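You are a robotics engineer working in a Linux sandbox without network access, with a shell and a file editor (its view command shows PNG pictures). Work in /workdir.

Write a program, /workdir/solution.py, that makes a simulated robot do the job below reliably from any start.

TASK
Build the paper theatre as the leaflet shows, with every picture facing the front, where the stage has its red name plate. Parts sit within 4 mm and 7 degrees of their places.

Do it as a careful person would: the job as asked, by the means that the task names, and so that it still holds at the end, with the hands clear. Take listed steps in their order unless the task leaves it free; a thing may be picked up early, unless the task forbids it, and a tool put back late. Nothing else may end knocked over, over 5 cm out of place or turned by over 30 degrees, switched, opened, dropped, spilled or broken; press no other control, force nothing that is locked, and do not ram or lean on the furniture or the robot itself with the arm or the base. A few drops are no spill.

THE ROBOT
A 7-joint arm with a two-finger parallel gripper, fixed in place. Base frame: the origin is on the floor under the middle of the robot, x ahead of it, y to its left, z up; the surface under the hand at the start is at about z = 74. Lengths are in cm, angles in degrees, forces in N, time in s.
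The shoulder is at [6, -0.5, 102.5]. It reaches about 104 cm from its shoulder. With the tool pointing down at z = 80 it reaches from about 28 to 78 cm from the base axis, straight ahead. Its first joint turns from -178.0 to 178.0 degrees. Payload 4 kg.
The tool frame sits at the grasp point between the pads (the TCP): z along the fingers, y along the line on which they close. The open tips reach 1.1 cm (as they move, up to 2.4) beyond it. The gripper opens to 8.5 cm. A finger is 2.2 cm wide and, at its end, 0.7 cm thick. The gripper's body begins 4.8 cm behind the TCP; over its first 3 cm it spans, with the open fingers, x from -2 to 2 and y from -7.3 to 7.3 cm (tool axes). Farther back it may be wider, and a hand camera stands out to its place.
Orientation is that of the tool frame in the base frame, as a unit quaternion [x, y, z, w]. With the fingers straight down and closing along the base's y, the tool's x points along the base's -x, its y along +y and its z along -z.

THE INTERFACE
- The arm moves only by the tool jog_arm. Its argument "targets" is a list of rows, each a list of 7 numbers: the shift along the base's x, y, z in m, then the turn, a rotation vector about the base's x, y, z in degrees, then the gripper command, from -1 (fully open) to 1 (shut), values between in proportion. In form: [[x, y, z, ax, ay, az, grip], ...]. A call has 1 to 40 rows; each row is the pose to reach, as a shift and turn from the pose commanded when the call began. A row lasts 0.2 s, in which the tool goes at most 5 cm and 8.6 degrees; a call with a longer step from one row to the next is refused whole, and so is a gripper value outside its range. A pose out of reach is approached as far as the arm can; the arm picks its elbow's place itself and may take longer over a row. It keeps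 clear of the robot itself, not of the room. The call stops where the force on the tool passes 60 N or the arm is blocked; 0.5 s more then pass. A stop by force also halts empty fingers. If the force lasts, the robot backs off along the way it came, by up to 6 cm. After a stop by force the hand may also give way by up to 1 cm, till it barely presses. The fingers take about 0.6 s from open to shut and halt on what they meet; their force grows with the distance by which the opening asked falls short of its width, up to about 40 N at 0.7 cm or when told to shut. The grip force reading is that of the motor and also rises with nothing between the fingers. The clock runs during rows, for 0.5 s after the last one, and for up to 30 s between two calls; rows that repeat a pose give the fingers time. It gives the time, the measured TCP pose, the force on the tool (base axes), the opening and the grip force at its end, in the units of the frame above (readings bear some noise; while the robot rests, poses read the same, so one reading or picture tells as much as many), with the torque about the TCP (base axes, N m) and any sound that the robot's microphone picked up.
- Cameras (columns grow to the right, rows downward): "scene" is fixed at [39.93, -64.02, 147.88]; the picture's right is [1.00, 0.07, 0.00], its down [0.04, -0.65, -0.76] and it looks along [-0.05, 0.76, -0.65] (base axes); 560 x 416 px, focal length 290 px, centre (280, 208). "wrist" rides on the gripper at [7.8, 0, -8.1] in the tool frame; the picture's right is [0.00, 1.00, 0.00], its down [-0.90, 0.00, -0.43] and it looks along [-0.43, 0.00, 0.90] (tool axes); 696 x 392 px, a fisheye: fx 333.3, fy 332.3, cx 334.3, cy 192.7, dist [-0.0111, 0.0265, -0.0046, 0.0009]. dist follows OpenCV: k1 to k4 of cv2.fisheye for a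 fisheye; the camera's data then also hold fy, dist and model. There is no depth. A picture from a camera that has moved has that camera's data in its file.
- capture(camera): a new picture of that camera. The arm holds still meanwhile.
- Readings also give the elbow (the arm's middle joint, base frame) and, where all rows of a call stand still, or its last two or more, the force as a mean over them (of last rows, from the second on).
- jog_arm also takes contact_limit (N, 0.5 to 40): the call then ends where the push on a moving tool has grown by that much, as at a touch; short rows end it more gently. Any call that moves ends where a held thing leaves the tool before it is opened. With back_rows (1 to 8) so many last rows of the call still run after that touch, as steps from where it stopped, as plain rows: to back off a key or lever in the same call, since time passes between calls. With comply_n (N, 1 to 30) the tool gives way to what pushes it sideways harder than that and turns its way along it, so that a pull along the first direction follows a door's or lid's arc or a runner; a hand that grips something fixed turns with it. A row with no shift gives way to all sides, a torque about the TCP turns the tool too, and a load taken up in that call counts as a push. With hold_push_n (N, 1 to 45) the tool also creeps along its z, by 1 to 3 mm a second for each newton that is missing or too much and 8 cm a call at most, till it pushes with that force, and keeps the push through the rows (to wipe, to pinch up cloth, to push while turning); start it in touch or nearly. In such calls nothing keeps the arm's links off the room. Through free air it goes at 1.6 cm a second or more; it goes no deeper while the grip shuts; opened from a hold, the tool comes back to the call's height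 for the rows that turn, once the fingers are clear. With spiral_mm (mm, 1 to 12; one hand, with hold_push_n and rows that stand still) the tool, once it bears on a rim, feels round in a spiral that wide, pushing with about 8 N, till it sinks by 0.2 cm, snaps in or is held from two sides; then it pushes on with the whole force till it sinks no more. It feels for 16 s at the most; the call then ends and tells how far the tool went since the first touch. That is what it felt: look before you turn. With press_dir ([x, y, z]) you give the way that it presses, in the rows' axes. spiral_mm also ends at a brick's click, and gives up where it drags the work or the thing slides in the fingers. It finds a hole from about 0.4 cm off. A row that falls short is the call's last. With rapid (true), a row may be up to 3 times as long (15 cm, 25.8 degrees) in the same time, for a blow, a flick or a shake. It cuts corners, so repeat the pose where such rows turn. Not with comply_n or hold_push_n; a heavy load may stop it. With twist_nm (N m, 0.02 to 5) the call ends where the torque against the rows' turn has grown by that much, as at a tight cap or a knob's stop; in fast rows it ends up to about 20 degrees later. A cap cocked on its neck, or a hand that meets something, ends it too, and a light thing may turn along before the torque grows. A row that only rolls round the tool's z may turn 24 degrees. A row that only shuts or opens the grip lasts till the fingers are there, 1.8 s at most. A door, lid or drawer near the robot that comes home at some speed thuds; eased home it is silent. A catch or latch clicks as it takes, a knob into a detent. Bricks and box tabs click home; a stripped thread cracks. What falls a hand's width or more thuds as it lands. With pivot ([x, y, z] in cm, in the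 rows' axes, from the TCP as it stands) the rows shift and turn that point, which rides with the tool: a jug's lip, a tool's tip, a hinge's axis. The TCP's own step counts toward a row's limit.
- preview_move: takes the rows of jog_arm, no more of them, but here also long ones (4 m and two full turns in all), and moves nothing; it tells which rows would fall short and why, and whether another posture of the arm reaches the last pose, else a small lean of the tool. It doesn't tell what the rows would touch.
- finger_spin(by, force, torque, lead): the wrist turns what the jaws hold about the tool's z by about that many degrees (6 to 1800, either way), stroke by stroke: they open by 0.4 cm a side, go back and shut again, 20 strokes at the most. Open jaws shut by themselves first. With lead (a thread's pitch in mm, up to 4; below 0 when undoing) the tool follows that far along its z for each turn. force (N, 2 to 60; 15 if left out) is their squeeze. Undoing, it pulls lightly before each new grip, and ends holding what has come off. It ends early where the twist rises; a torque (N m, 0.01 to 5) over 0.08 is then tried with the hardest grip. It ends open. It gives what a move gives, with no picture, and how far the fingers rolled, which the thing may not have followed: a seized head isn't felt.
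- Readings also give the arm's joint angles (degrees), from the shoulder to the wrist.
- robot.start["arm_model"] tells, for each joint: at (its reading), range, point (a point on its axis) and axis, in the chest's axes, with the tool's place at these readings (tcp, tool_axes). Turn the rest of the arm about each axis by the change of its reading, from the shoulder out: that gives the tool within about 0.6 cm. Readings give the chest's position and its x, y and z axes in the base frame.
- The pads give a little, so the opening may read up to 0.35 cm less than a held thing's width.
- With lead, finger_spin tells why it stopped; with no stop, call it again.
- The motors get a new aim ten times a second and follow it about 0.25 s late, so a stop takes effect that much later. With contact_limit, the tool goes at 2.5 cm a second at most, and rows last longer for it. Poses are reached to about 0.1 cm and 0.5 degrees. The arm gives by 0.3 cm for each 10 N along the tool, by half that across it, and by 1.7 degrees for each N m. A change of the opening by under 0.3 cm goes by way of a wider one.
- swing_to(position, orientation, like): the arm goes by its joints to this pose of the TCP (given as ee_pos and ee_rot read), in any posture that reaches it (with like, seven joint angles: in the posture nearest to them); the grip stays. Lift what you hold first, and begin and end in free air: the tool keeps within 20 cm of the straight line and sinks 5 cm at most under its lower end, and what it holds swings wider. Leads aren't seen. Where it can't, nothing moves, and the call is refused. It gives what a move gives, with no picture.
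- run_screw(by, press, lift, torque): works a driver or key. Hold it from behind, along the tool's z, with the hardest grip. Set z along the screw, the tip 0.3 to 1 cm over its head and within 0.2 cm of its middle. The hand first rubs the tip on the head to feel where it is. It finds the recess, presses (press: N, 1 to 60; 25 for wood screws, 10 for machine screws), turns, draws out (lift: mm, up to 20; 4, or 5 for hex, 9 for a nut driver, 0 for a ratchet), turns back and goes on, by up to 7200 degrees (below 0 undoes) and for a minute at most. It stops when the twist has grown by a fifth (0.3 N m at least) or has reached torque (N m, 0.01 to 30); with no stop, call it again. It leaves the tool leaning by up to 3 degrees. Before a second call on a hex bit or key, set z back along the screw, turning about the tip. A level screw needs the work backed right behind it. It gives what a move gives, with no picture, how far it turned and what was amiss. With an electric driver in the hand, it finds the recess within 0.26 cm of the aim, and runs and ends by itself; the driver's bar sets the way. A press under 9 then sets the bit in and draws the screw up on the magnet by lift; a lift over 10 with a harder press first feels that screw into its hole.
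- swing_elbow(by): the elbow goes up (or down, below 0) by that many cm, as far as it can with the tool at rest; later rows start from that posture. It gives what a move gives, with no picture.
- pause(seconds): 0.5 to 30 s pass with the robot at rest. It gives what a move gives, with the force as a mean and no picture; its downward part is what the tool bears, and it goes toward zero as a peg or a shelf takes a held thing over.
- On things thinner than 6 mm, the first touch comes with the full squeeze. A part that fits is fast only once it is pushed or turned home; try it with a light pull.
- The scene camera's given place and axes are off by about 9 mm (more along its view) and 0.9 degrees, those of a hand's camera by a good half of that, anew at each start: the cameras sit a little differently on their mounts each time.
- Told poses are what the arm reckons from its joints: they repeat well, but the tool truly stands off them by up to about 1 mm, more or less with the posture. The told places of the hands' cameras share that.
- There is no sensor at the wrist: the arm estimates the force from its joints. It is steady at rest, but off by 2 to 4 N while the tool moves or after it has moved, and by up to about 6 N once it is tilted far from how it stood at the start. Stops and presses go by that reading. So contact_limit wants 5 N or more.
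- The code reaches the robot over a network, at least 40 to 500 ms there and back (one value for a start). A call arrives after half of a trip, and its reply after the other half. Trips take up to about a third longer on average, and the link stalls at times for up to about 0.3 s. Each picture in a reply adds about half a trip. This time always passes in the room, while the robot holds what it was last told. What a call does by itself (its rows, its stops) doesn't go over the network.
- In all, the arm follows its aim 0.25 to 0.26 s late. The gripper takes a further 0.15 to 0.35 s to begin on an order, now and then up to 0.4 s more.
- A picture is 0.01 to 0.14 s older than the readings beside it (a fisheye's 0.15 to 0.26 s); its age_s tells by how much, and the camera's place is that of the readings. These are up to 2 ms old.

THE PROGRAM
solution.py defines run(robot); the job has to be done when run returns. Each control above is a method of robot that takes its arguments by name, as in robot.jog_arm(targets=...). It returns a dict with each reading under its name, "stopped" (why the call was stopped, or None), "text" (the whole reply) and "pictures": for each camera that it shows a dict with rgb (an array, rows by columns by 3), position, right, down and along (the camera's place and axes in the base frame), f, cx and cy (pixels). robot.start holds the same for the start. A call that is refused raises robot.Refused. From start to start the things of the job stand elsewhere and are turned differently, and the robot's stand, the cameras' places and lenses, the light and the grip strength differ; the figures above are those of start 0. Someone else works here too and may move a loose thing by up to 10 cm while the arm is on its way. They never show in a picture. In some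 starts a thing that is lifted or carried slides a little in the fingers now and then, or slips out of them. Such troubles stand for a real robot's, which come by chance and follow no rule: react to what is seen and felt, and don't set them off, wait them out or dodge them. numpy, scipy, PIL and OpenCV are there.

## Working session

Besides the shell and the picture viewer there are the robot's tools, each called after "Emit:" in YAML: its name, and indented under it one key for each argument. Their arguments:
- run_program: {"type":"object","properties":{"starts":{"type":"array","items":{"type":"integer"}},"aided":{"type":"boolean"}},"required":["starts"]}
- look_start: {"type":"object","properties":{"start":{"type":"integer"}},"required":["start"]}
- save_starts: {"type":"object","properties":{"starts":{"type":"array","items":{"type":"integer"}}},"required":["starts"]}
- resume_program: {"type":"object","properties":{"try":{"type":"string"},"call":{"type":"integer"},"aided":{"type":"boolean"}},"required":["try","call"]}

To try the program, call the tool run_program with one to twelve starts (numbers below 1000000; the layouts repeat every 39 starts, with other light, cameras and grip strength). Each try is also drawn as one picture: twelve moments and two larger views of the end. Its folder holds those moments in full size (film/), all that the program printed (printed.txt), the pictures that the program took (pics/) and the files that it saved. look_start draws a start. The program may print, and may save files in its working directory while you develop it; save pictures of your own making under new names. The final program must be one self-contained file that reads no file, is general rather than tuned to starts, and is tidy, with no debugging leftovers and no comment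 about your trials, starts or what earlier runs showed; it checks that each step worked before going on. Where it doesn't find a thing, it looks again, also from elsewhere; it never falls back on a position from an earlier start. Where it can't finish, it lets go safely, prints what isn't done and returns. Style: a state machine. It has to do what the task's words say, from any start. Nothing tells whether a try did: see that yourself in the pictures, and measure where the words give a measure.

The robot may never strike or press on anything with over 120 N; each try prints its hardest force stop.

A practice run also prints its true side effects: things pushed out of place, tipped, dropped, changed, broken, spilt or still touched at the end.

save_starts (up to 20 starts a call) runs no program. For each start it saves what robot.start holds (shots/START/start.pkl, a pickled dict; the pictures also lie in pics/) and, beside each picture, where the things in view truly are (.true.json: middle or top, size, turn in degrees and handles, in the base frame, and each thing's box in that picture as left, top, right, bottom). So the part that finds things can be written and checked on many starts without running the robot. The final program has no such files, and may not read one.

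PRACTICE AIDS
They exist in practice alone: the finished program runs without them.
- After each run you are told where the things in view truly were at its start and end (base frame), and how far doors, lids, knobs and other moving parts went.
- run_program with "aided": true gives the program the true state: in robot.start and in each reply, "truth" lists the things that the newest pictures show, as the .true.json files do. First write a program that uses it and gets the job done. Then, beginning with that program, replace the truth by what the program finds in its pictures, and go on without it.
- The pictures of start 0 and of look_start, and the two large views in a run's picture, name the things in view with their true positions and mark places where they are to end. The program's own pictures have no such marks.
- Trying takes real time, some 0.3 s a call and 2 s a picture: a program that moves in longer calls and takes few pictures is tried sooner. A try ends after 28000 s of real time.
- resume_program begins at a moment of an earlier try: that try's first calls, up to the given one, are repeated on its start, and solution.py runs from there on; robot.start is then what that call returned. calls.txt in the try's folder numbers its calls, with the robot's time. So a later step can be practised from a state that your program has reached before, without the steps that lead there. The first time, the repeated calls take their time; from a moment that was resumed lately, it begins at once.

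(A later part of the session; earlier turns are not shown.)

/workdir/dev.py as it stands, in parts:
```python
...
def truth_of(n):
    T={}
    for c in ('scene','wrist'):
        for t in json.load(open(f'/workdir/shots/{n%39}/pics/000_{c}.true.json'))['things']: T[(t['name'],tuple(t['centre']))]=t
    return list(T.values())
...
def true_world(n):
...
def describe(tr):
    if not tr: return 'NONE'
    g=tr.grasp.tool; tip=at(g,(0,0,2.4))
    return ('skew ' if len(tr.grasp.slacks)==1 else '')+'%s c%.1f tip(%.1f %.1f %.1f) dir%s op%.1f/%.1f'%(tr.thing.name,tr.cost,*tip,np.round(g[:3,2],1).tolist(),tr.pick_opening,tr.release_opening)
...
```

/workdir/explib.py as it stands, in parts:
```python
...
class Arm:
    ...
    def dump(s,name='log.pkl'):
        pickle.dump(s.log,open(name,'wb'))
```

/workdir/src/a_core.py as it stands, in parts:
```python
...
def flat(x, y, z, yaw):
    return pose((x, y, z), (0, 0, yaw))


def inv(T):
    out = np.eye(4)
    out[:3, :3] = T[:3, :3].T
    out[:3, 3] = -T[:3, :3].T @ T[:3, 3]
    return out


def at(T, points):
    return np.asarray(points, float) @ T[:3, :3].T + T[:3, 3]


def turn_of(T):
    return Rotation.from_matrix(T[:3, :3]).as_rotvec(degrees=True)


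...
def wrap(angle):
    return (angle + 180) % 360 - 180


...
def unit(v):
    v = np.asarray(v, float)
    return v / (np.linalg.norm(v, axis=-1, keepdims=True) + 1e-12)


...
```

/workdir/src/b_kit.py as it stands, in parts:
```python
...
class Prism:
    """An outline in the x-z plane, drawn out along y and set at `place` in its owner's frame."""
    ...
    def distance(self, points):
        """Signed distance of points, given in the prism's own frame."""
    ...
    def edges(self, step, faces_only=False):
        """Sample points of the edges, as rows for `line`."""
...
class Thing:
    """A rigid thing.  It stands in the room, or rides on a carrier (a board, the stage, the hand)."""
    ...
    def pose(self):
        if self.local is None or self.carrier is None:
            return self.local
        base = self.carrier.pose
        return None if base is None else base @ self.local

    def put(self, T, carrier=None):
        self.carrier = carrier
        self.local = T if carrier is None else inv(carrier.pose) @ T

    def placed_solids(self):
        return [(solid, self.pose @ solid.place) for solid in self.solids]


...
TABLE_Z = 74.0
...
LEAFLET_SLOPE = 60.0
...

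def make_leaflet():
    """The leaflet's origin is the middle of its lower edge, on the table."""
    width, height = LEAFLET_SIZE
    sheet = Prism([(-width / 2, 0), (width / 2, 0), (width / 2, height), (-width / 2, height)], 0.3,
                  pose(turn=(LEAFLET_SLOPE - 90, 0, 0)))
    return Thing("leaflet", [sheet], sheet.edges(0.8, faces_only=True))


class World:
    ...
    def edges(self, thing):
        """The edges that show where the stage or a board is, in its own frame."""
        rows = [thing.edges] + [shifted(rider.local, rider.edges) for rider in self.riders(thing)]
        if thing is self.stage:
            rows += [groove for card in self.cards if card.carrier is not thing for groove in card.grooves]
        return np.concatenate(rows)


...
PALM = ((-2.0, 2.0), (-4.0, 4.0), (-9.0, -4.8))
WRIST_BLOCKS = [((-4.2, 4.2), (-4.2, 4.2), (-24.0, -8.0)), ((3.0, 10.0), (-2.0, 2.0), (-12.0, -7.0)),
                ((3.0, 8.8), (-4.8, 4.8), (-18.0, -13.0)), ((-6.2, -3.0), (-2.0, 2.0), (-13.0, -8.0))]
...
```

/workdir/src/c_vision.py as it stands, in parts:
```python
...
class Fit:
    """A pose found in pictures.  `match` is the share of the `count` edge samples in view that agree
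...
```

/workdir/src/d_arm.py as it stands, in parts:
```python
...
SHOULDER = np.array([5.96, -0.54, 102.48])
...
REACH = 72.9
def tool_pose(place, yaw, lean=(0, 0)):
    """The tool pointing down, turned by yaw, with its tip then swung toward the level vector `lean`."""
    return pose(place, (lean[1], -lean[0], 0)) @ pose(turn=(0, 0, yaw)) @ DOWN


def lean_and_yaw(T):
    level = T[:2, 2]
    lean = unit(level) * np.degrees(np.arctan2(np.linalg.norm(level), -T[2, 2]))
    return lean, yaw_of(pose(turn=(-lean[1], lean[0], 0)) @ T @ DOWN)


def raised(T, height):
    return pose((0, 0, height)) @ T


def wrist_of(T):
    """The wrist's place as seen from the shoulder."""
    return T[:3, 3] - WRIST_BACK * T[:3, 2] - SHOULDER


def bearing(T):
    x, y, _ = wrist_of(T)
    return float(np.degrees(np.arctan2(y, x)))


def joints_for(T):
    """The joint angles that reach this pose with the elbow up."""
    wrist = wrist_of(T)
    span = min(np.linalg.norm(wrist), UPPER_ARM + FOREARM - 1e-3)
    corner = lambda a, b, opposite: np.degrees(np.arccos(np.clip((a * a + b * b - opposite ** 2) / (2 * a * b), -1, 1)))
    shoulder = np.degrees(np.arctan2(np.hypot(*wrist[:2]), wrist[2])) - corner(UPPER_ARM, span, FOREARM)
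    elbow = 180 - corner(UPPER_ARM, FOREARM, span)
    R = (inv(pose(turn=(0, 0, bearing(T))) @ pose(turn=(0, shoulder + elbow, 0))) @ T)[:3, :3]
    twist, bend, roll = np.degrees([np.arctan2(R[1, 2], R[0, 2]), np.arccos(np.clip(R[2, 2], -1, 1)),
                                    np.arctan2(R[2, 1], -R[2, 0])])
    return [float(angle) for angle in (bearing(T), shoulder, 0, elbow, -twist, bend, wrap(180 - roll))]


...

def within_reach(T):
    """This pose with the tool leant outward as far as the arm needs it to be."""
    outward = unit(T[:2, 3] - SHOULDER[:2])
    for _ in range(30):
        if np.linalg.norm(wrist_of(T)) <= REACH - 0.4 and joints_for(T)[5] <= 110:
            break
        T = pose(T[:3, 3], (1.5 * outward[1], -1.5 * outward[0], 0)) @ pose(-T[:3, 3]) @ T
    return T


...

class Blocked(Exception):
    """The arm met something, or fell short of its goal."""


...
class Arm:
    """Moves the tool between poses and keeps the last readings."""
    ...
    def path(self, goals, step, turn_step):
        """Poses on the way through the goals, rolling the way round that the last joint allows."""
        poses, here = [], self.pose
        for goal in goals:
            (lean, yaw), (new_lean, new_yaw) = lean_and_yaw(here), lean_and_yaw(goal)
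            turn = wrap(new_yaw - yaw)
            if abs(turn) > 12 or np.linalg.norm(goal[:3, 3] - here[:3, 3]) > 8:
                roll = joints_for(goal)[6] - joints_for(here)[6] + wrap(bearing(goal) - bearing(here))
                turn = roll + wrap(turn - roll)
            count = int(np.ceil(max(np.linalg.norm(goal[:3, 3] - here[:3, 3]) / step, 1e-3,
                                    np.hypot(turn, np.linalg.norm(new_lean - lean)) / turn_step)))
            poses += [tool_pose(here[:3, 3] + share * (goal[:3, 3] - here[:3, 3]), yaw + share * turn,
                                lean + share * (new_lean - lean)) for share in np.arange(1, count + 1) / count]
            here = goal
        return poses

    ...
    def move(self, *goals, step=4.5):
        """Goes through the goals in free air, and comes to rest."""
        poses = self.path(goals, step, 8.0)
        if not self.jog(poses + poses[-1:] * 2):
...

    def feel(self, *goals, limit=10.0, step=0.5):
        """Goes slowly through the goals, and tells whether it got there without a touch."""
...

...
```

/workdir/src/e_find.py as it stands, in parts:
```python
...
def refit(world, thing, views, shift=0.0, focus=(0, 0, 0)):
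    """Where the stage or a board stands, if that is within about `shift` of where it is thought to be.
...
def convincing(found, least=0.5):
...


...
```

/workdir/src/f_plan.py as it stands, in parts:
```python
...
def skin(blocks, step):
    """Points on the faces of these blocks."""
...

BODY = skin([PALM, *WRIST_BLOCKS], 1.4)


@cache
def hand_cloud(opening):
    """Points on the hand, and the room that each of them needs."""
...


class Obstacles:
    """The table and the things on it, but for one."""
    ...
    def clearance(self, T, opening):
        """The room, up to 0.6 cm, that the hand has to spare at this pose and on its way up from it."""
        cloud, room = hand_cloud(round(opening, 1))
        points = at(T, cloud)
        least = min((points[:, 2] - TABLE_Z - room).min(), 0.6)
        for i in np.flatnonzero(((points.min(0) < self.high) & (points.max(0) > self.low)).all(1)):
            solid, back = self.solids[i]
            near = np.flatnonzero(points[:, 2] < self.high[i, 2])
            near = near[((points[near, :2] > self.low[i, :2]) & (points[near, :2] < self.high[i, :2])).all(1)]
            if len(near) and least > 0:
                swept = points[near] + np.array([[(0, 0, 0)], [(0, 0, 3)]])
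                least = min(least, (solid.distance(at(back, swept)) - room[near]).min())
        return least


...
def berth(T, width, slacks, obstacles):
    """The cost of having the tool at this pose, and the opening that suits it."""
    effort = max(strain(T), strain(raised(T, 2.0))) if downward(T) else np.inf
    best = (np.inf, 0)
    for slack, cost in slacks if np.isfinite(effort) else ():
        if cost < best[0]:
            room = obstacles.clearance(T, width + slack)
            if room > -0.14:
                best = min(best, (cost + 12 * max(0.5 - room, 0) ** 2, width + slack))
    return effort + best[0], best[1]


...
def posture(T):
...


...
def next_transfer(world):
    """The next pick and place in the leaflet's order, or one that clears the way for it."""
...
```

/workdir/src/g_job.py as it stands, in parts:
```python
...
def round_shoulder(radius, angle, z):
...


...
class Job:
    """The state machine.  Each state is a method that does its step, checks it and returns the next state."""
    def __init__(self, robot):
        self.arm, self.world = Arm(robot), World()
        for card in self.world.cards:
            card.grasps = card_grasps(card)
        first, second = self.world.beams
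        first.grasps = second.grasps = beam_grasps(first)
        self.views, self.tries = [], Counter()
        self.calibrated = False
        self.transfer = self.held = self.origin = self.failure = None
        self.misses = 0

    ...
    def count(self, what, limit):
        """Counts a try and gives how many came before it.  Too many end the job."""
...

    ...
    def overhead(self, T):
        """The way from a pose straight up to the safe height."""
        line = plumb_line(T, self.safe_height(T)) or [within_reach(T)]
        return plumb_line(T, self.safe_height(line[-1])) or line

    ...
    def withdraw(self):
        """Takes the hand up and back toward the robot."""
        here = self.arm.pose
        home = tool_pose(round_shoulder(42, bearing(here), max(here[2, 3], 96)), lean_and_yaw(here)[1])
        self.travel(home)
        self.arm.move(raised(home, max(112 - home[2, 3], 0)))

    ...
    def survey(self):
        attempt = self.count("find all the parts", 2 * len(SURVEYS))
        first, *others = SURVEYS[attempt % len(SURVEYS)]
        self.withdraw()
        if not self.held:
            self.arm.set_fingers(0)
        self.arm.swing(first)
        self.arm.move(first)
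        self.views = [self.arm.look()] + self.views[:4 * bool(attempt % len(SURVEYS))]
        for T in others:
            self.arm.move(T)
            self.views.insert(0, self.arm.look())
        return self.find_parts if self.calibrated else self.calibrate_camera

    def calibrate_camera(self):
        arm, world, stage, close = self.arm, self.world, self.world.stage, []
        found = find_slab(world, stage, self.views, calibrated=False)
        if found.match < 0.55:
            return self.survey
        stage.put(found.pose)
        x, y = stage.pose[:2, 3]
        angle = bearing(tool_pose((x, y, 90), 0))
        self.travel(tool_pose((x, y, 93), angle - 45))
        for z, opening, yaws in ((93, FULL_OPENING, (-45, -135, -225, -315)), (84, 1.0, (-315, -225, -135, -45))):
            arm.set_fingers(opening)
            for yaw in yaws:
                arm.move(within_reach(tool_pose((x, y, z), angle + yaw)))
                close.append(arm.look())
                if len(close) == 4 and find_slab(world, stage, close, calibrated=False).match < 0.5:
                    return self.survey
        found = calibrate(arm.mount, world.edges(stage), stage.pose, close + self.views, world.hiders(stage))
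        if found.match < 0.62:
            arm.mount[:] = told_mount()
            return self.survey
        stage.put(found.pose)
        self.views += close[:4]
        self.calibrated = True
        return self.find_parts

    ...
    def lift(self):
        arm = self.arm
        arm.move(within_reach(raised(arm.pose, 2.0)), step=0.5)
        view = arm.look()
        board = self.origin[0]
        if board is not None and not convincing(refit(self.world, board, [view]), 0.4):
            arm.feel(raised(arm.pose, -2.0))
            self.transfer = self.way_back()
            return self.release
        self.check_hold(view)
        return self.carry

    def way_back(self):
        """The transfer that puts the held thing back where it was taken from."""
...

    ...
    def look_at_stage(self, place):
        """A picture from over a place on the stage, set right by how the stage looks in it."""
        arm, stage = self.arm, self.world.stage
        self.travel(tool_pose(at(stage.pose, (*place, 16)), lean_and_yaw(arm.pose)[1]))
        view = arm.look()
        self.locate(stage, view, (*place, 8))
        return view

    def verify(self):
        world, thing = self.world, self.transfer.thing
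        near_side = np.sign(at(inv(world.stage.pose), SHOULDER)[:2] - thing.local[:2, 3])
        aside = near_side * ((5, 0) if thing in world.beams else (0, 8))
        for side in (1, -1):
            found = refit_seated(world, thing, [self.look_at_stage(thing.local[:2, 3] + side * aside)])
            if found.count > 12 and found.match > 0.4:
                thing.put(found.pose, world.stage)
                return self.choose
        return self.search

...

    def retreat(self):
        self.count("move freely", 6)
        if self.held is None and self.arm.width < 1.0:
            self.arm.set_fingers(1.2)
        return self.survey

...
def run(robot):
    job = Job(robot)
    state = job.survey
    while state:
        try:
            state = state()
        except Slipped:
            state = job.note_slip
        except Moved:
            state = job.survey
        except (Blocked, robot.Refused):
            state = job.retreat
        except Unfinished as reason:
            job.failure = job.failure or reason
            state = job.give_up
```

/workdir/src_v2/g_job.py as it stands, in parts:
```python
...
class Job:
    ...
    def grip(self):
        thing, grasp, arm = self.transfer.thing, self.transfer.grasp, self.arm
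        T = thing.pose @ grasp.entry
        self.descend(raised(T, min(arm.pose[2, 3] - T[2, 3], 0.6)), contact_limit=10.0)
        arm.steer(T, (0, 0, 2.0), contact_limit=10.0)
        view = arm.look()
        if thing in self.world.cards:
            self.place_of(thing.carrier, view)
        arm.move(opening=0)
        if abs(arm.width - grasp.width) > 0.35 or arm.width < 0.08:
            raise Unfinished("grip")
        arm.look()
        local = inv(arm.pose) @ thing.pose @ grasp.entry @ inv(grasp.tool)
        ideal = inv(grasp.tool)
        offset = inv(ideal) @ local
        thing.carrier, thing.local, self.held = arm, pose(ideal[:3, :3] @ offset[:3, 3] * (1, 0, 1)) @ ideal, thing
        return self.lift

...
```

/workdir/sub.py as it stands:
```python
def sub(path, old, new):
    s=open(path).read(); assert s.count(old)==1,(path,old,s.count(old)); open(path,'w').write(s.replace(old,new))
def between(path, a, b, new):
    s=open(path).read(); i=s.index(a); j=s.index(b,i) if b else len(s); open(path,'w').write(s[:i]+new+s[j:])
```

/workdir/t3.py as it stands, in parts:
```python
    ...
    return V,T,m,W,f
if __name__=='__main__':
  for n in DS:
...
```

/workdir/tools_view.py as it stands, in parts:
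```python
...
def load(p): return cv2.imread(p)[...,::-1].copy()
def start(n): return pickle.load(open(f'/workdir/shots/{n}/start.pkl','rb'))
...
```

```bash
cd /workdir && export OMP_NUM_THREADS=1 OPENBLAS_NUM_THREADS=1 && python3 - <<'E'
from sub import *
sub('src/g_job.py','''        board = self.origin[0]
        if board is not None and not convincing(refit(self.world, board, [view]), 0.4):
            arm.feel(raised(arm.pose, -2.0))
            self.transfer = self.way_back()
            return self.release
''','''        board, place = self.origin
        if board is not None:
            found = refit(self.world, board, [view], focus=place[:3, 3])
            if found.match < 0.35 or found.pose[2, 3] > TABLE_Z + 0.6:
                arm.feel(raised(arm.pose, -2.0))
                self.transfer = self.way_back()
                return self.release
''')
sub('src/g_job.py','''    def retreat(self):
''','''    def note_move(self):
        self.count("keep track of the things", 10)
        return self.survey

    def retreat(self):
''')
sub('src/g_job.py','''            state = job.survey
        except (Blocked''','''            state = job.note_move
        except (Blocked''')
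E
cat > t18.py <<'E'
# kinematic stand-in: runs the state machine with perfect sight, checks paths for collisions and reach
from dev import *
import dev
def leaflet_truth(n):
    t=[t for t in truth_of(n) if t['name']=='leaflet']
    return flat(*t[0]['centre'][:2],74,t[0]['yaw'])@pose((0,-9.65,0)) if t else None
class Fake:
    class Refused(Exception): pass
    def __init__(s,n):
        st=start(n); s.T=pose(st['ee_pos']); s.T[:3,:3]=Rotation.from_quat(st['ee_rot']).as_matrix(); s.w=8.53; s.notes={}; s.rows=0; s.calls=0; s.start=s.read(); s.n=n
    def read(s): return {'ee_pos':s.T[:3,3].copy(),'ee_rot':Rotation.from_matrix(s.T[:3,:3]).as_quat(),'width':s.w,'stopped':None,'joint angles':[0]*7}
    def note(s,k,v):
        f=sys._getframe(); names=[]
        while f:
            if isinstance(f.f_locals.get('self'),Job): names.append(f.f_code.co_name)
            f=f.f_back
        k=(names[-1],s.job.transfer.thing.name if s.job.transfer else '',k); s.notes[k]=min(v,s.notes.get(k,99))
    def check(s,T,free):
        J=s.job; W=J.world
        j=joints_for(T); D=np.linalg.norm(wrist_of(T))
        if D>73.3: s.note('reach',73.3-D)
        if j[5]>115.5: s.note('j6',115.5-j[5])
        if abs(j[6])>174: s.note('j7',174-abs(j[6]))
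        if j[3]>143: s.note('j4',143-j[3])
        pts=at(T,hand_cloud(round(s.w,1))[0]); held=None
        if J.held and J.held.local is not None:
            e=J.held.edges[::3,0]; held=at(T@J.held.local,e)
        for th in W.things:
            if th.pose is None or th is J.held: continue
            for sol,P in th.placed_solids():
                b=inv(P)
                if np.linalg.norm(P[:3,3]-T[:3,3])>55: continue
                d=sol.distance(at(b,pts)).min()
                if d<(1.5 if th is W.leaflet else -0.02) and not (J.transfer and th is J.transfer.thing and not free): s.note('hand>'+th.name,d)
                if held is not None:
                    d=sol.distance(at(b,held)).min()
                    if d<(1.5 if th is W.leaflet else -0.05) and th not in (J.transfer.carrier,J.origin[0]) and not ('beam' in th.name+J.held.name and J.transfer.carrier is W.stage and T[2,3]<92): s.note('load>'+th.name,d)
    def jog_arm(s,targets,**kw):
        O=s.T; s.calls+=1; assert 1<=len(targets)<=40; last=O
        for r in targets:
            T=pose(turn=r[3:6])@O; T[:3,3]=O[:3,3]+np.array(r[:3])*100; s.rows+=1
            assert np.linalg.norm(T[:3,3]-last[:3,3])<=5.001 and np.linalg.norm(turn_of(T@inv(last)))<=8.6,(r,)
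            w=4.265*(1-r[6]); J=s.job
            s.w=max(w,J.transfer.grasp.width) if J.transfer and (J.held or sys._getframe(2).f_code.co_name=='grip') else w
            if np.abs(T-last).max()>1e-6:
                M=T.copy(); M[:3,3]=(T[:3,3]+last[:3,3])/2
                s.check(T,'contact_limit' not in kw and sys._getframe(3).f_code.co_name!='release')
            last=T
        s.T=last; return s.read()
    def swing_to(s,position,orientation,like):
        s.T=pose(position); s.T[:3,:3]=Rotation.from_quat(orientation).as_matrix(); return s.read()
def run_fake(n,resurvey=False):
    R=Fake(n); g=dev.__dict__
    g['card_grasps_']=g.get('card_grasps_',g['card_grasps']); 
    class J(Job):
        def __init__(s,robot):
            s.arm,s.world=Arm(robot),true_world(n); s.views,s.tries=[],Counter(); s.calibrated=True; s.transfer=s.held=s.origin=s.failure=None; s.misses=0
            L=leaflet_truth(n)
            if L is not None: s.world.leaflet.put(L)
            s.arm.look=lambda:None; robot.job=s; s.seq=[]
        def locate(s,*a): pass
        def sight(s,*a): pass
        def check_hold(s,*a): pass
        def find_parts(s): s.tries['find all the parts']=0; return s.carry if s.held else s.choose
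        def release(s):
            if s.transfer.carrier is not s.world.stage: s.seq.append(s.transfer.thing.name[0]+':'+posture(s.transfer.goal)[0])
            return Job.release(s)
    g['refit']=lambda W,t,*a,**k:Fit(t.pose,1,100,(1,1,1)); g['refit_seated']=lambda W,t,v:Fit(t.pose,1,100,(1,1,1))
    old=g['Job']; job=J(R); g['Job']=lambda r:job
    try: g['run'](R)
    finally: g['Job']=old
    print(n,'calls',R.calls,'rows',R.rows,job.seq,'' if leaflet_truth(n) is not None else 'NOLEAF',['%s/%s/%s %.1f'%(*k,v) for k,v in R.notes.items()],flush=True)
if __name__=='__main__':
    for n in map(int,sys.argv[1:]): run_fake(n)
E
(python3 t18.py $(seq 0 19) > v/p1.txt 2>&1 &  python3 t18.py $(seq 20 38) > v/p2.txt 2>&1; wait); cat v/p1.txt v/p2.txt | grep -v "is built" | cut -c1-420
```

```text
0 calls 209 rows 1289 [] NOLEAF []
1 calls 209 rows 1285 [] NOLEAF []
Traceback (most recent call last):
  File "/workdir/t18.py", line 74, in <module>
    for n in map(int,sys.argv[1:]): run_fake(n)
                                    ~~~~~~~~^^^
  File "/workdir/t18.py", line 70, in run_fake
    try: g['run'](R)
         ~~~~~~~~^^^
  File "/workdir/src/g_job.py", line 372, in run
    state = state()
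  File "/workdir/src/g_job.py", line 261, in carry
    self.travel(self.transfer.carrier.pose @ self.transfer.goal @ inv(self.held.local))
    ~~~~~~~~~~~^^^^^^^^^^^^^^^^^^^^^^^^^^^^^^^^^^^^^^^^^^^^^^^^^^^^^^^^^^^^^^^^^^^^^^^^
  File "/workdir/src/g_job.py", line 74, in travel
    self.arm.move(*climb, climb[-1], end)
    ~~~~~~~~~~~~~^^^^^^^^^^^^^^^^^^^^^^^^
  File "/workdir/src/d_arm.py", line 153, in move
    if not self.jog(poses + poses[-1:] * 2):
           ~~~~~~~~^^^^^^^^^^^^^^^^^^^^^^^^
  File "/workdir/src/d_arm.py", line 142, in jog
    self.take(self.robot.jog_arm(targets=rows, **options))
              ~~~~~~~~~~~~~~~~~~^^^^^^^^^^^^^^^^^^^^^^^^^
  File "/workdir/t18.py", line 42, in jog_arm
    assert np.linalg.norm(T[:3,3]-last[:3,3])<=5.001 and np.linalg.norm(turn_of(T@inv(last)))<=8.6,(r,)
           ^^^^^^^^^^^^^^^^^^^^^^^^^^^^^^^^^^^^^^^^^^^^^^^^^^^^^^^^^^^^^^^^^^^^^^^^^^^^^^^^^^^^^^^
AssertionError: ([-0.021008267290241633, -0.014658734917650448, 0.1536655293923718, -2.005722911243838, 7.886625742019373, -3.181085954066764, 1.0],)
20 calls 209 rows 1431 [] NOLEAF []
21 calls 209 rows 1326 [] NOLEAF []
22 calls 209 rows 1393 [] NOLEAF []
23 calls 209 rows 1330 [] NOLEAF []
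24 calls 209 rows 1306 [] NOLEAF []
Traceback (most recent call last):
  File "/workdir/t18.py", line 74, in <module>
    for n in map(int,sys.argv[1:]): run_fake(n)
                                    ~~~~~~~~^^^
  File "/workdir/t18.py", line 70, in run_fake
    try: g['run'](R)
         ~~~~~~~~^^^
  File "/workdir/src/g_job.py", line 372, in run
    state = state()
  File "/workdir/src/g_job.py", line 261, in carry
    self.travel(self.transfer.carrier.pose @ self.transfer.goal @ inv(self.held.local))
    ~~~~~~~~~~~^^^^^^^^^^^^^^^^^^^^^^^^^^^^^^^^^^^^^^^^^^^^^^^^^^^^^^^^^^^^^^^^^^^^^^^^
  File "/workdir/src/g_job.py", line 74, in travel
    self.arm.move(*climb, climb[-1], end)
    ~~~~~~~~~~~~~^^^^^^^^^^^^^^^^^^^^^^^^
  File "/workdir/src/d_arm.py", line 153, in move
    if not self.jog(poses + poses[-1:] * 2):
           ~~~~~~~~^^^^^^^^^^^^^^^^^^^^^^^^
  File "/workdir/src/d_arm.py", line 142, in jog
    self.take(self.robot.jog_arm(targets=rows, **options))
              ~~~~~~~~~~~~~~~~~~^^^^^^^^^^^^^^^^^^^^^^^^^
  File "/workdir/t18.py", line 42, in jog_arm
    assert np.linalg.norm(T[:3,3]-last[:3,3])<=5.001 and np.linalg.norm(turn_of(T@inv(last)))<=8.6,(r,)
           ^^^^^^^^^^^^^^^^^^^^^^^^^^^^^^^^^^^^^^^^^^^^^^^^^^^^^^^^^^^^^^^^^^^^^^^^^^^^^^^^^^^^^^^
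AssertionError: ([0.012716169663228314, -0.03166249437136779, 0.1614144112137774, -5.536509690910612, -8.976009883324933, -3.698713964377229, 1.0],)
```

```bash
cd /workdir && export OMP_NUM_THREADS=1 OPENBLAS_NUM_THREADS=1 && python3 - <<'E'
from sub import *
sub('src/d_arm.py','''            count = int(np.ceil(max(np.linalg.norm(goal[:3, 3] - here[:3, 3]) / step, 1e-3,
                                    np.hypot(turn, np.linalg.norm(new_lean - lean)) / turn_step)))
            poses += [tool_pose(here[:3, 3] + share * (goal[:3, 3] - here[:3, 3]), yaw + share * turn,
                                lean + share * (new_lean - lean)) for share in np.arange(1, count + 1) / count]
''','''            shift, sway = goal[:3, 3] - here[:3, 3], new_lean - lean
            swept = np.hypot(turn, np.linalg.norm(sway)) * (1 + np.linalg.norm([lean, new_lean], axis=1).max() / 250)
            count = int(np.ceil(max(np.linalg.norm(shift) / step, swept / turn_step, 1e-3)))
            poses += [tool_pose(here[:3, 3] + share * shift, yaw + share * turn, lean + share * sway)
                      for share in np.arange(1, count + 1) / count]
''')
between('t18.py','def leaflet_truth','class Fake','''LEAF=pickle.load(open('leaf.pkl','rb'))
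def leaflet_truth(n):
    if n in LEAF: return flat(*LEAF[n]['centre'][:2],74,LEAF[n]['yaw'])@pose((0,-9.65,0))
    W=true_world(n); h=-45 if 0 else (45 if n==28 else 0)
    return flat(*W.stage.pose[:3,3],h-90)@pose((0,14.5,0))
''')
from dev import *
LF={}
for d in glob.glob('runs/01[1-3]_*/log.pkl'):
    n=int(d.split('start')[1].split('/')[0])%39
    for e in pickle.load(open(d,'rb')):
        for t in e.get('truth') or []:
            if t['name']=='leaflet': LF[n]=t
pickle.dump(LF,open('leaf.pkl','wb'))
for n,t in sorted(LF.items()):
    W=true_world(n); T=flat(*t['centre'][:2],74,t['yaw'])@pose((0,-9.65,0)); print(n,at(inv(T),W.stage.pose[:3,3])[:2],t['yaw'],end='; ')
E
(python3 t18.py $(seq 0 19) > v/p1.txt 2>&1 &  python3 t18.py $(seq 20 38) > v/p2.txt 2>&1; wait); cat v/p1.txt v/p2.txt | grep -v "is built" | cut -c1-420
```

```text
0 [ -5.962 -17.686] -82.0; 1 [  7.749 -17.396] -92.0; 2 [ -7.12  -21.247] -85.0; 3 [  0.302 -19.057] -92.0; 4 [  1.125 -24.223] -98.0; 5 [ -5.124 -24.932] -97.0; 6 [  0.341 -16.558] -96.0; 7 [  6.367 -15.099] -85.0; 8 [ -0.295 -15.3  ] -93.0; 9 [ -4.22  -18.514] -92.0; 12 [ -7.206 -15.107] -87.0; 13 [ -0.972 -23.207] -99.0; 14 [ -4.403 -15.025] -84.0; 15 [ -2.61  -16.095] -94.0; 19 [ -4.067 -18.275] -87.0; 20 [ -6.71  -17.685] -94.0; 22 [  0.035 -19.519] -94.0; 25 [  1.752 -18.404] -95.0; 28 [  6.576 -27.615] -45.0; 35 [ -2.071 -13.891] -93.0; 0 calls 209 rows 1289 []  []
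1 calls 209 rows 1287 []  []
2 calls 235 rows 1846 ['s:o', 's:u']  []
3 calls 209 rows 1652 []  []
4 calls 222 rows 1392 ['s:u']  []
5 calls 209 rows 1673 []  ['approach/first beam/hand>leaflet 1.4', 'grip/first beam/hand>leaflet 0.9', 'lift/first beam/hand>leaflet 1.0']
6 calls 222 rows 1398 ['f:u']  []
7 calls 209 rows 1314 []  []
8 calls 222 rows 1436 ['s:u']  ['survey//j7 -1.6', 'grip/second beam/hand>crest -0.1']
9 calls 209 rows 1405 []  []
10 calls 235 rows 1568 ['f:o', 'f:u']  ['grip/first beam/hand>figure board -0.3']
11 calls 222 rows 1378 ['s:u']  []
12 calls 209 rows 1285 []  []
13 calls 209 rows 1367 []  []
14 calls 209 rows 1296 []  []
15 calls 250 rows 1760 ['f:f', 'f:o', 'f:u']  ['lift/first beam/hand>backdrop -0.0']
16 calls 209 rows 1301 []  ['approach/first beam/hand>backdrop -0.1', 'grip/first beam/hand>backdrop -0.1', 'grip/first beam/hand>leaflet 0.4', 'lift/first beam/hand>backdrop -0.1', 'lift/first beam/hand>leaflet 1.2', 'carry/first beam/hand>backdrop -0.1']
17 calls 209 rows 1305 []  []
18 calls 209 rows 1277 []  []
19 calls 209 rows 1453 []  []
20 calls 209 rows 1437 []  []
21 calls 209 rows 1327 []  []
22 calls 209 rows 1397 []  []
23 calls 209 rows 1332 []  []
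24 calls 209 rows 1313 []  ['grip/crest/hand>leaflet 1.4']
25 calls 235 rows 1495 ['s:o', 's:u']  ['verify/first beam/j7 -1.8', 'approach/second beam/hand>arch -0.1', 'approach/second beam/hand>stage -0.0', 'approach/second beam/hand>backdrop -0.1', 'grip/second beam/hand>stage -0.5', 'grip/second beam/hand>backdrop -0.1', 'grip/second beam/hand>arch -0.1', 'grip/second beam/hand>figure board -0.3', 'grip/second beam/hand>left column -0.0', 'lift/second beam/hand>stage -0.2'
26 calls 209 rows 1277 []  ['survey//j7 -4.6']
27 calls 209 rows 1278 []  []
28 calls 209 rows 1330 []  ['survey//j7 -5.5']
29 calls 209 rows 1280 []  []
30 calls 209 rows 1309 []  []
31 calls 222 rows 1429 ['s:u']  ['approach/second beam/hand>leaflet -0.1', 'grip/second beam/hand>leaflet -0.1', 'lift/second beam/hand>leaflet -0.1', 'lift/second beam/load>leaflet -0.1', 'carry/second beam/hand>leaflet 0.5', 'carry/second beam/load>leaflet 0.7', 'lift/backdrop/load>leaflet 0.6', 'grip/crest/hand>leaflet 1.2', 'lift/crest/hand>leaflet 1.3', 'lift/crest/load>leaflet -0.1']
32 calls 209 rows 1470 []  []
33 calls 209 rows 1456 []  []
34 calls 209 rows 1293 []  []
35 calls 209 rows 1285 []  ['survey//j7 -4.3']
36 calls 222 rows 1495 ['f:u']  []
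37 calls 209 rows 1318 []  []
38 calls 222 rows 1400 ['s:u']  []
```

```bash
cd /workdir && export OMP_NUM_THREADS=1 OPENBLAS_NUM_THREADS=1 && python3 - <<'E'
from sub import *
between('src/d_arm.py','def within_reach','class Blocked','''def within_reach(T, spare=0.0):
    """This pose with the tool leant outward as far as the arm needs it to be."""
    outward = unit(T[:2, 3] - SHOULDER[:2])
    for _ in range(60):
        if np.linalg.norm(wrist_of(T)) <= REACH + 0.2 - spare and joints_for(T)[5] <= 114 - 5 * spare:
            break
        T = pose(T[:3, 3], (0.75 * outward[1], -0.75 * outward[0], 0)) @ pose(-T[:3, 3]) @ T
    return T


def plumb_line(T, height):
    """Poses from this one straight up to a height of the TCP."""
    rise = height - T[2, 3]
    parts = np.linspace(0, rise, int(rise / 4.4) + 2)[1:] if rise > 0 else []
    return [within_reach(raised(T, part), min(part / 15, 0.7)) for part in parts]


def turned_like(T, place):
    """The tool pointing down at a place, with the yaw that it has at T or the nearest that the last joint allows."""
    level = tool_pose(place, lean_and_yaw(T)[1])
    roll = joints_for(T)[6] + wrap(joints_for(level)[6] - joints_for(T)[6])
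    return level @ pose(turn=(0, 0, roll - np.clip(roll, -160, 160)))


''')
sub('src/g_job.py','''        home = tool_pose(round_shoulder(42, bearing(here), max(here[2, 3], 96)), lean_and_yaw(here)[1])
''','''        home = turned_like(here, round_shoulder(42, bearing(here), max(here[2, 3], 96)))
''')
sub('src/g_job.py','''tool_pose(at(stage.pose, (*place, 16)), lean_and_yaw(arm.pose)[1]))''','''turned_like(arm.pose, at(stage.pose, (*place, 16))))''')
sub('src/g_job.py','''or [within_reach(T)]''','''or [within_reach(T, 0.5)]''')
sub('src/g_job.py','''arm.move(within_reach(tool_pose((x, y, z), angle + yaw)))''','''arm.move(within_reach(tool_pose((x, y, z), angle + yaw), 0.6))''')
sub('src/f_plan.py','''    best = (np.inf, 0)
    for slack, cost in slacks if np.isfinite(effort) else ():
        if cost < best[0]:
            room = obstacles.clearance(T, width + slack)
''','''    best = (np.inf, 0)
    for slack, cost in slacks if np.isfinite(effort) else ():
        if cost < best[0]:
            room = obstacles.clearance(T, width + slack)
            if room > -0.14 and effort > 0:
                room = min(room, *(obstacles.clearance(P, width + slack) for P in plumb_line(T, T[2, 3] + 12)))
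''')
sub('src/b_kit.py','''    sheet = Prism([(-width / 2, 0), (width / 2, 0), (width / 2, height), (-width / 2, height)], 0.3,
                  pose(turn=(LEAFLET_SLOPE - 90, 0, 0)))
    return Thing("leaflet", [sheet], sheet.edges(0.8, faces_only=True))
''','''    side = width / 2 + margin
    outline = [(-side, 0), (side, 0), (side, height + margin), (-side, height + margin)]
    return Thing("leaflet", [Prism(outline, 2 * margin, pose(turn=(LEAFLET_SLOPE - 90, 0, 0)))], None)
''')
sub('src/b_kit.py','''def make_leaflet():
    """The leaflet's origin is the middle of its lower edge, on the table."""''','''def make_leaflet(margin=1.2):
    """The leaflet with a margin round it.  Its origin is the middle of its lower edge, on the table."""''')
sub('t18.py',"d<(1.5 if th is W.leaflet else -0.02)","d<(0.3 if th is W.leaflet else -0.02)")
sub('t18.py',"d<(1.5 if th is W.leaflet else -0.05)","d<(0.3 if th is W.leaflet else -0.05)")
sub('t18.py',"    W=true_world(n); h=-45 if 0 else (45 if n==28 else 0)\n    return flat(*W.stage.pose[:3,3],h-90)@pose((0,14.5,0))","""    p=start(n); return None""")
from dev import *
T=tool_pose((45,0,100),170); print(joints_for(T)[6],joints_for(turned_like(T,(45,20,100)))[6]); T=tool_pose((45,0,100),-3); print(joints_for(T)[6],joints_for(turned_like(T,(45,-20,100)))[6],joints_for(turned_like(T,(45,20,100)))[6])
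E
(python3 t18.py 5 8 10 15 16 17 2 4 6 11 > v/p1.txt 2>&1 &  python3 t18.py 25 26 28 31 35 36 38 19 > v/p2.txt 2>&1; wait); cat v/p1.txt v/p2.txt | grep -v "is built" | cut -c1-420
```

```text
-10.79246280738198 -37.750071694989856
176.2075371926179 160.0 149.24992830501014
5 calls 222 rows 1741 ['f:u']  []
8 calls 222 rows 1436 ['s:u']  ['grip/second beam/hand>crest -0.1']
10 calls 235 rows 1568 ['f:o', 'f:u'] NOLEAF ['grip/first beam/hand>figure board -0.3']
15 calls 250 rows 1760 ['f:f', 'f:o', 'f:u']  ['lift/first beam/hand>backdrop -0.0']
16 calls 209 rows 1301 [] NOLEAF ['approach/first beam/hand>backdrop -0.1', 'grip/first beam/hand>backdrop -0.1', 'lift/first beam/hand>backdrop -0.1', 'carry/first beam/hand>backdrop -0.1']
17 calls 209 rows 1305 [] NOLEAF []
2 calls 235 rows 1845 ['s:o', 's:u']  []
4 calls 222 rows 1392 ['s:u']  []
6 calls 222 rows 1398 ['f:u']  []
11 calls 222 rows 1378 ['s:u'] NOLEAF []
25 calls 235 rows 1494 ['s:o', 's:u']  ['approach/second beam/hand>arch -0.1', 'approach/second beam/hand>stage -0.0', 'approach/second beam/hand>backdrop -0.1', 'grip/second beam/hand>stage -0.5', 'grip/second beam/hand>backdrop -0.1', 'grip/second beam/hand>arch -0.1', 'grip/second beam/hand>figure board -0.3', 'grip/second beam/hand>left column -0.0', 'lift/second beam/hand>stage -0.2', 'lift/second beam/hand>back
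26 calls 209 rows 1278 [] NOLEAF []
28 calls 209 rows 1331 []  []
31 calls 209 rows 1333 [] NOLEAF []
35 calls 209 rows 1287 []  []
36 calls 222 rows 1495 ['f:u'] NOLEAF []
38 calls 222 rows 1401 ['s:u'] NOLEAF []
19 calls 209 rows 1453 []  []
```

```bash
cd /workdir && export OMP_NUM_THREADS=1 OPENBLAS_NUM_THREADS=1 && cat > t19.py <<'E'
from dev import *
for n in map(int,sys.argv[1:]):
    W=true_world(n)
    while W.crest.carrier is not W.stage:
        tr=next_transfer(W)
        if not tr: print(n,'NONE'); break
        if tr.thing in W.beams:
            T=tr.thing.pose@tr.grasp.entry; O=Obstacles(W,tr.thing); G=tr.carrier.pose@tr.goal@tr.grasp.tool
            print(n,describe(tr),'->',tr.carrier.name,posture(tr.goal),'clear %.2f'%O.clearance(T,tr.pick_opening),'lean',lean_and_yaw(T)[0].round(),'j',np.round(joints_for(T)),'D%.1f'%np.linalg.norm(wrist_of(T)),'goal lean',lean_and_yaw(G)[0].round(),np.round(joints_for(G)), 'rt',np.abs(tool_pose(T[:3,3],*lean_and_yaw(T)[::-1])-T).max().round(3))
        tr.thing.put(tr.carrier.pose@tr.goal,tr.carrier)
E
python3 t19.py 25 10 16 8
```

```text
25 first beam c2.6 tip(-1.6 0.0 -0.2) dir[0.3, 0.0, -1.0] op3.2/2.4 -> stage upright clear 0.60 lean [-13.  -7.] j [27. 49.  0. 87.  0. 60.  0.] D54.0 goal lean [15.  0.] [ -12.   26.    0.  105.   -5.   35. -164.] rt 0.0
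25 second beam c14.4 tip(-1.6 0.3 -0.0) dir[-0.7, -0.7, 0.0] op4.2/3.4 -> scenery board on end clear -0.09 lean [-45.  -2.] j [11. 69.  0. 58. -6. 98. -7.] D64.6 goal lean [  2. -45.] [ -11.   58.    0.   73.   58.   54. -115.] rt 0.0
25 second beam c6.5 tip(-4.0 0.0 0.3) dir[-0.7, 0.0, -0.7] op3.2/2.4 -> figure board upright clear 0.60 lean [45.  2.] j [-45.  53.   0.  94. -92.  31. 130.] D50.5 goal lean [-45.  -1.] [ 15.  71.   0.  49. -10. 103. -12.] rt 0.0
25 second beam c0.3 tip(-1.6 0.0 -0.5) dir[-0.0, 0.0, -1.0] op3.2/2.4 -> stage upright clear 0.60 lean [-0. -0.] j [ 21.  42.   0. 102.  -0.  37. -20.] D47.0 goal lean [-0.  0.] [ 9. 35.  0. 87. -0. 58. -9.] rt 0.0
10 first beam c14.8 tip(-0.0 0.3 -0.0) dir[-0.7, -0.7, 0.0] op4.2/3.4 -> figure board on end clear -0.09 lean [-1. 45.] j [ 27.  53.   0. 105. -92.  39. -32.] D45.7 goal lean [45.  2.] [  58.   46.    0.   99.   83.   36. -128.] rt 0.0
10 first beam c6.3 tip(-1.6 0.0 0.3) dir[-0.7, 0.0, -0.7] op3.2/2.4 -> figure board upright clear 0.60 lean [-2. 45.] j [ 19.  52.   0.  88. -67.  47. 124.] D53.4 goal lean [-2. 45.] [ 25.  58.   0.  83. -71.  43. -56.] rt 0.0
10 first beam c1.7 tip(-1.6 0.0 -0.5) dir[-0.0, 0.0, -1.0] op1.9/2.4 -> stage upright clear 0.31 lean [-0.  0.] j [  43.   66.    0.   44.   -0.   70. -131.] D68.3 goal lean [-0.  0.] [ 22.  34.   0.  89.  -0.  57. -95.] rt 0.0
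10 second beam c2.9 tip(-0.0 0.0 0.4) dir[-0.3, 0.0, -1.0] op3.2/2.4 -> stage upright clear 0.60 lean [ 1. 15.] j [ 34.  64.   0.  48. -14.  59.  59.] D67.2 goal lean [-4. 14.] [ 12.  57.   0.  42. -15.  82.  98.] rt 0.0
16 first beam c4.3 tip(-4.0 0.0 -0.9) dir[-0.0, 0.0, -1.0] op3.2/2.4 -> stage upright clear -0.04 lean [-0.  0.] j [  7.  61.   0.  59.  -0.  60. -84.] D64.3 goal lean [-0.  0.] [ 15.  35.   0.  86.  -0.  58. -15.] rt 0.0
16 second beam c0.8 tip(-1.6 0.0 -0.5) dir[-0.0, 0.0, -1.0] op3.2/2.4 -> stage upright clear 0.60 lean [-0. -0.] j [ -1.  36.   0. 120.   0.  24.  69.] D37.8 goal lean [-0.  0.] [-3. 36.  0. 84.  0. 59.  3.] rt 0.0
8 first beam c2.2 tip(-1.6 0.0 0.1) dir[-0.0, 0.0, -1.0] op3.2/2.4 -> stage upright clear 0.21 lean [ 0. -0.] j [12. 45.  0. 94.  0. 41. 90.] D50.8 goal lean [-0.  0.] [-4. 48.  0. 59.  0. 73.  4.] rt 0.0
8 skew second beam c10.3 tip(1.5 0.0 0.1) dir[0.0, 0.0, -1.0] op3.2/2.4 -> figure board upright clear -0.01 lean [24. -2.] j [30. 72.  0. 37. 17. 53. 47.] D69.8 goal lean [-0.  0.] [ 24.  51.   0.  79.  -0.  51. -27.] rt 0.0
8 second beam c0.6 tip(-1.6 0.0 -0.5) dir[-0.0, 0.0, -1.0] op3.2/2.4 -> stage upright clear 0.60 lean [ 0. -0.] j [ 23.  54.   0.  72.   0.  54. 154.] D59.9 goal lean [-0.  0.] [ 11.  50.   0.  56.  -0.  74. -11.] rt 0.0
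```

```bash
cd /workdir && export OMP_NUM_THREADS=1 OPENBLAS_NUM_THREADS=1 && python3 - <<'E'
from sub import *
sub('src/f_plan.py','if len(near) and least > 0:','if len(near) and least > TIGHTEST:')
s=open('src/f_plan.py').read().replace('room > -0.14','room > TIGHTEST').replace('BODY = skin([PALM, *WRIST_BLOCKS], 1.4)\n','BODY = skin([PALM, *WRIST_BLOCKS], 1.4)\nTIGHTEST = -0.14\n'); open('src/f_plan.py','w').write(s)
E
(python3 t18.py $(seq 0 19) > v/p1.txt 2>&1 &  python3 t18.py $(seq 20 38) > v/p2.txt 2>&1; wait); cat v/p1.txt v/p2.txt | grep -v "is built" | grep -v " \[\] .* \[\]$"| cut -c1-420; python3 t19.py 25 10 16 8 15 2 | cut -c1-200
```

```text
2 calls 235 rows 1845 ['s:o', 's:u']  []
4 calls 222 rows 1392 ['s:u']  []
5 calls 222 rows 1741 ['f:u']  []
6 calls 222 rows 1398 ['f:u']  []
8 calls 222 rows 1436 ['s:u']  []
10 calls 248 rows 1664 ['f:f', 'f:o', 'f:u'] NOLEAF []
11 calls 222 rows 1378 ['s:u'] NOLEAF []
Stopped: could not find room for the hand at the next part. Not in place: crest, first beam.
16 calls 222 rows 1384 ['f:u'] NOLEAF []
25 calls 249 rows 1643 ['s:f', 's:o', 's:u']  []
36 calls 222 rows 1495 ['f:u'] NOLEAF []
38 calls 222 rows 1401 ['s:u'] NOLEAF []
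25 first beam c2.6 tip(-1.6 0.0 -0.2) dir[0.3, 0.0, -1.0] op3.2/2.4 -> stage upright clear 0.60 lean [-13.  -7.] j [27. 49.  0. 87.  0. 60.  0.] D54.0 goal lean [15.  0.] [ -12.   26.    0.  105.   -5
25 second beam c15.3 tip(-6.4 0.2 -0.0) dir[0.0, -1.0, 0.0] op4.2/3.4 -> figure board fallen clear 0.60 lean [ 0. -0.] j [ 17.  35.   0. 121.   0.  24. 165.] D37.1 goal lean [-0.  0.] [ 19.  48.   0. 
25 second beam c13.0 tip(4.0 0.3 -0.0) dir[0.7, -0.7, 0.0] op4.2/3.4 -> figure board on end clear 0.23 lean [-45.  -1.] j [ 15.  72.   0.  49. -10. 103. 167.] D67.0 goal lean [-45.  -1.] [ 18.  68.   
25 second beam c5.8 tip(-1.6 0.0 0.3) dir[0.7, 0.0, -0.7] op3.2/2.4 -> scenery board upright clear 0.60 lean [-1. 45.] j [ -6.  38.   0. 117. -62.  53. -32.] D39.3 goal lean [-2. 45.] [-47.  68.   0. 
25 second beam c0.3 tip(-2.6 0.0 -0.5) dir[-0.0, 0.0, -1.0] op3.2/2.4 -> stage upright clear 0.60 lean [ 0. -0.] j [-29.  44.   0.  95.   0.  41. 121.] D50.4 goal lean [-0.  0.] [ 9. 33.  0. 90. -0. 5
10 first beam c12.2 tip(-2.6 0.2 -0.0) dir[0.0, -1.0, 0.0] op4.2/3.4 -> scenery board fallen clear 0.14 lean [-0. -0.] j [49. 57.  0. 66. -0. 57. 41.] D62.0 goal lean [0. 0.] [ -4.  41.   0. 102.  -0.
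10 first beam c10.9 tip(-4.0 0.3 -0.0) dir[0.7, -0.7, 0.0] op4.2/3.4 -> figure board on end clear 0.23 lean [-1. 45.] j [-31.  59.   0.  84. -39.  70. -33.] D54.9 goal lean [-2. 45.] [ 20.  47.   0.  
10 first beam c6.1 tip(-1.6 0.0 0.3) dir[0.7, 0.0, -0.7] op3.2/2.4 -> scenery board upright clear 0.60 lean [45.  2.] j [58. 45.  0. 99. 80. 37. 56.] D48.6 goal lean [-1. 45.] [-29.  57.   0.  88. -41
10 first beam c0.3 tip(-2.6 0.0 -0.5) dir[0.0, 0.0, -1.0] op3.2/2.4 -> stage upright clear 0.60 lean [-0.  0.] j [ -4.  41.   0. 103.  -0.  36. -85.] D46.5 goal lean [ 0. -0.] [21. 57.  0. 42.  0. 81.
10 second beam c2.9 tip(-0.0 0.0 0.4) dir[-0.3, 0.0, -1.0] op3.2/2.4 -> stage upright clear 0.60 lean [ 1. 15.] j [ 34.  64.   0.  48. -14.  59.  59.] D67.2 goal lean [-4. 14.] [ 10.  34.   0.  89. -1
16 first beam c0.9 tip(-1.6 0.0 -0.5) dir[0.0, 0.0, -1.0] op3.2/2.4 -> figure board upright clear 0.50 lean [ 0. -0.] j [ 5. 61.  0. 58.  0. 61. 98.] D64.6 goal lean [-0.  0.] [ 28.  46.   0.  91.  -0
16 first beam c0.4 tip(-1.6 0.0 -0.5) dir[-0.0, 0.0, -1.0] op3.2/2.4 -> stage upright clear 0.60 lean [ 0. -0.] j [ 28.  46.   0.  91.   0.  43. 152.] D52.0 goal lean [-0.  0.] [ 14.  38.   0.  81.  -
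16 second beam c0.8 tip(-1.6 0.0 -0.5) dir[-0.0, 0.0, -1.0] op3.2/2.4 -> stage upright clear 0.60 lean [-0. -0.] j [ -1.  36.   0. 120.   0.  24.  69.] D37.8 goal lean [-0.  0.] [-3. 36.  0. 84.  0. 5
8 second beam c9.8 tip(5.4 0.0 0.3) dir[-0.7, 0.0, -0.7] op1.9/2.4 -> figure board upright clear 0.31 lean [ 4. 45.] j [  5.  83.   0.  24. -47.  72.  95.] D72.0 goal lean [ 2. 45.] [  2.  55.   0.  9
8 second beam c1.7 tip(-1.6 0.0 -0.5) dir[-0.0, 0.0, -1.0] op1.9/2.4 -> stage upright clear 0.31 lean [0. 0.] j [  32.   57.    0.   65.   -0.   58. -125.] D62.3 goal lean [-0.  0.] [ 11.  50.   0.  5
8 first beam c3.6 tip(4.0 0.0 0.1) dir[-0.0, 0.0, -1.0] op3.2/2.4 -> stage upright clear 0.60 lean [ 0. -0.] j [18. 45.  0. 93.  0. 42. 84.] D51.1 goal lean [-0.  0.] [-4. 58.  0. 38.  0. 84.  4.] rt 
15 second beam c1.2 tip(-1.6 0.0 0.1) dir[-0.0, 0.0, -1.0] op3.2/2.4 -> stage upright clear 0.41 lean [-0. -0.] j [ 29.  42.   0. 102.   0.  36.  61.] D46.8 goal lean [ 0. -0.] [ 4. 53.  0. 48.  0. 78
15 NONE
2 first beam c0.5 tip(-1.6 0.0 -0.5) dir[0.0, 0.0, -1.0] op3.2/2.4 -> stage upright clear 0.41 lean [10.  0.] j [ 52.  44.   0. 100.  15.  31.  39.] D48.2 goal lean [-0. -0.] [-8. 34.  0. 88.  0. 58. 
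2 second beam c12.4 tip(5.4 0.3 -0.0) dir[0.7, -0.7, 0.0] op3.4/3.4 -> figure board on end clear 0.15 lean [13. 43.] j [ 16.  67.   0.  63. -63.  42. 104.] D63.1 goal lean [-45.   4.] [ 16.  67.   0. 
2 second beam c6.1 tip(-2.6 0.0 0.3) dir[0.7, 0.0, -0.7] op3.2/2.4 -> scenery board upright clear 0.60 lean [ 4. 45.] j [ -7.  34.   0. 123. -68.  50. -30.] D36.1 goal lean [ 0. 45.] [-48.  68.   0.  
2 second beam c0.3 tip(-2.6 0.0 -0.5) dir[0.0, 0.0, -1.0] op3.2/2.4 -> stage upright clear 0.60 lean [0. 0.] j [-30.  44.   0.  96.  -0.  40. -60.] D49.7 goal lean [-0. -0.] [11. 34.  0. 89. -0. 58. -
```

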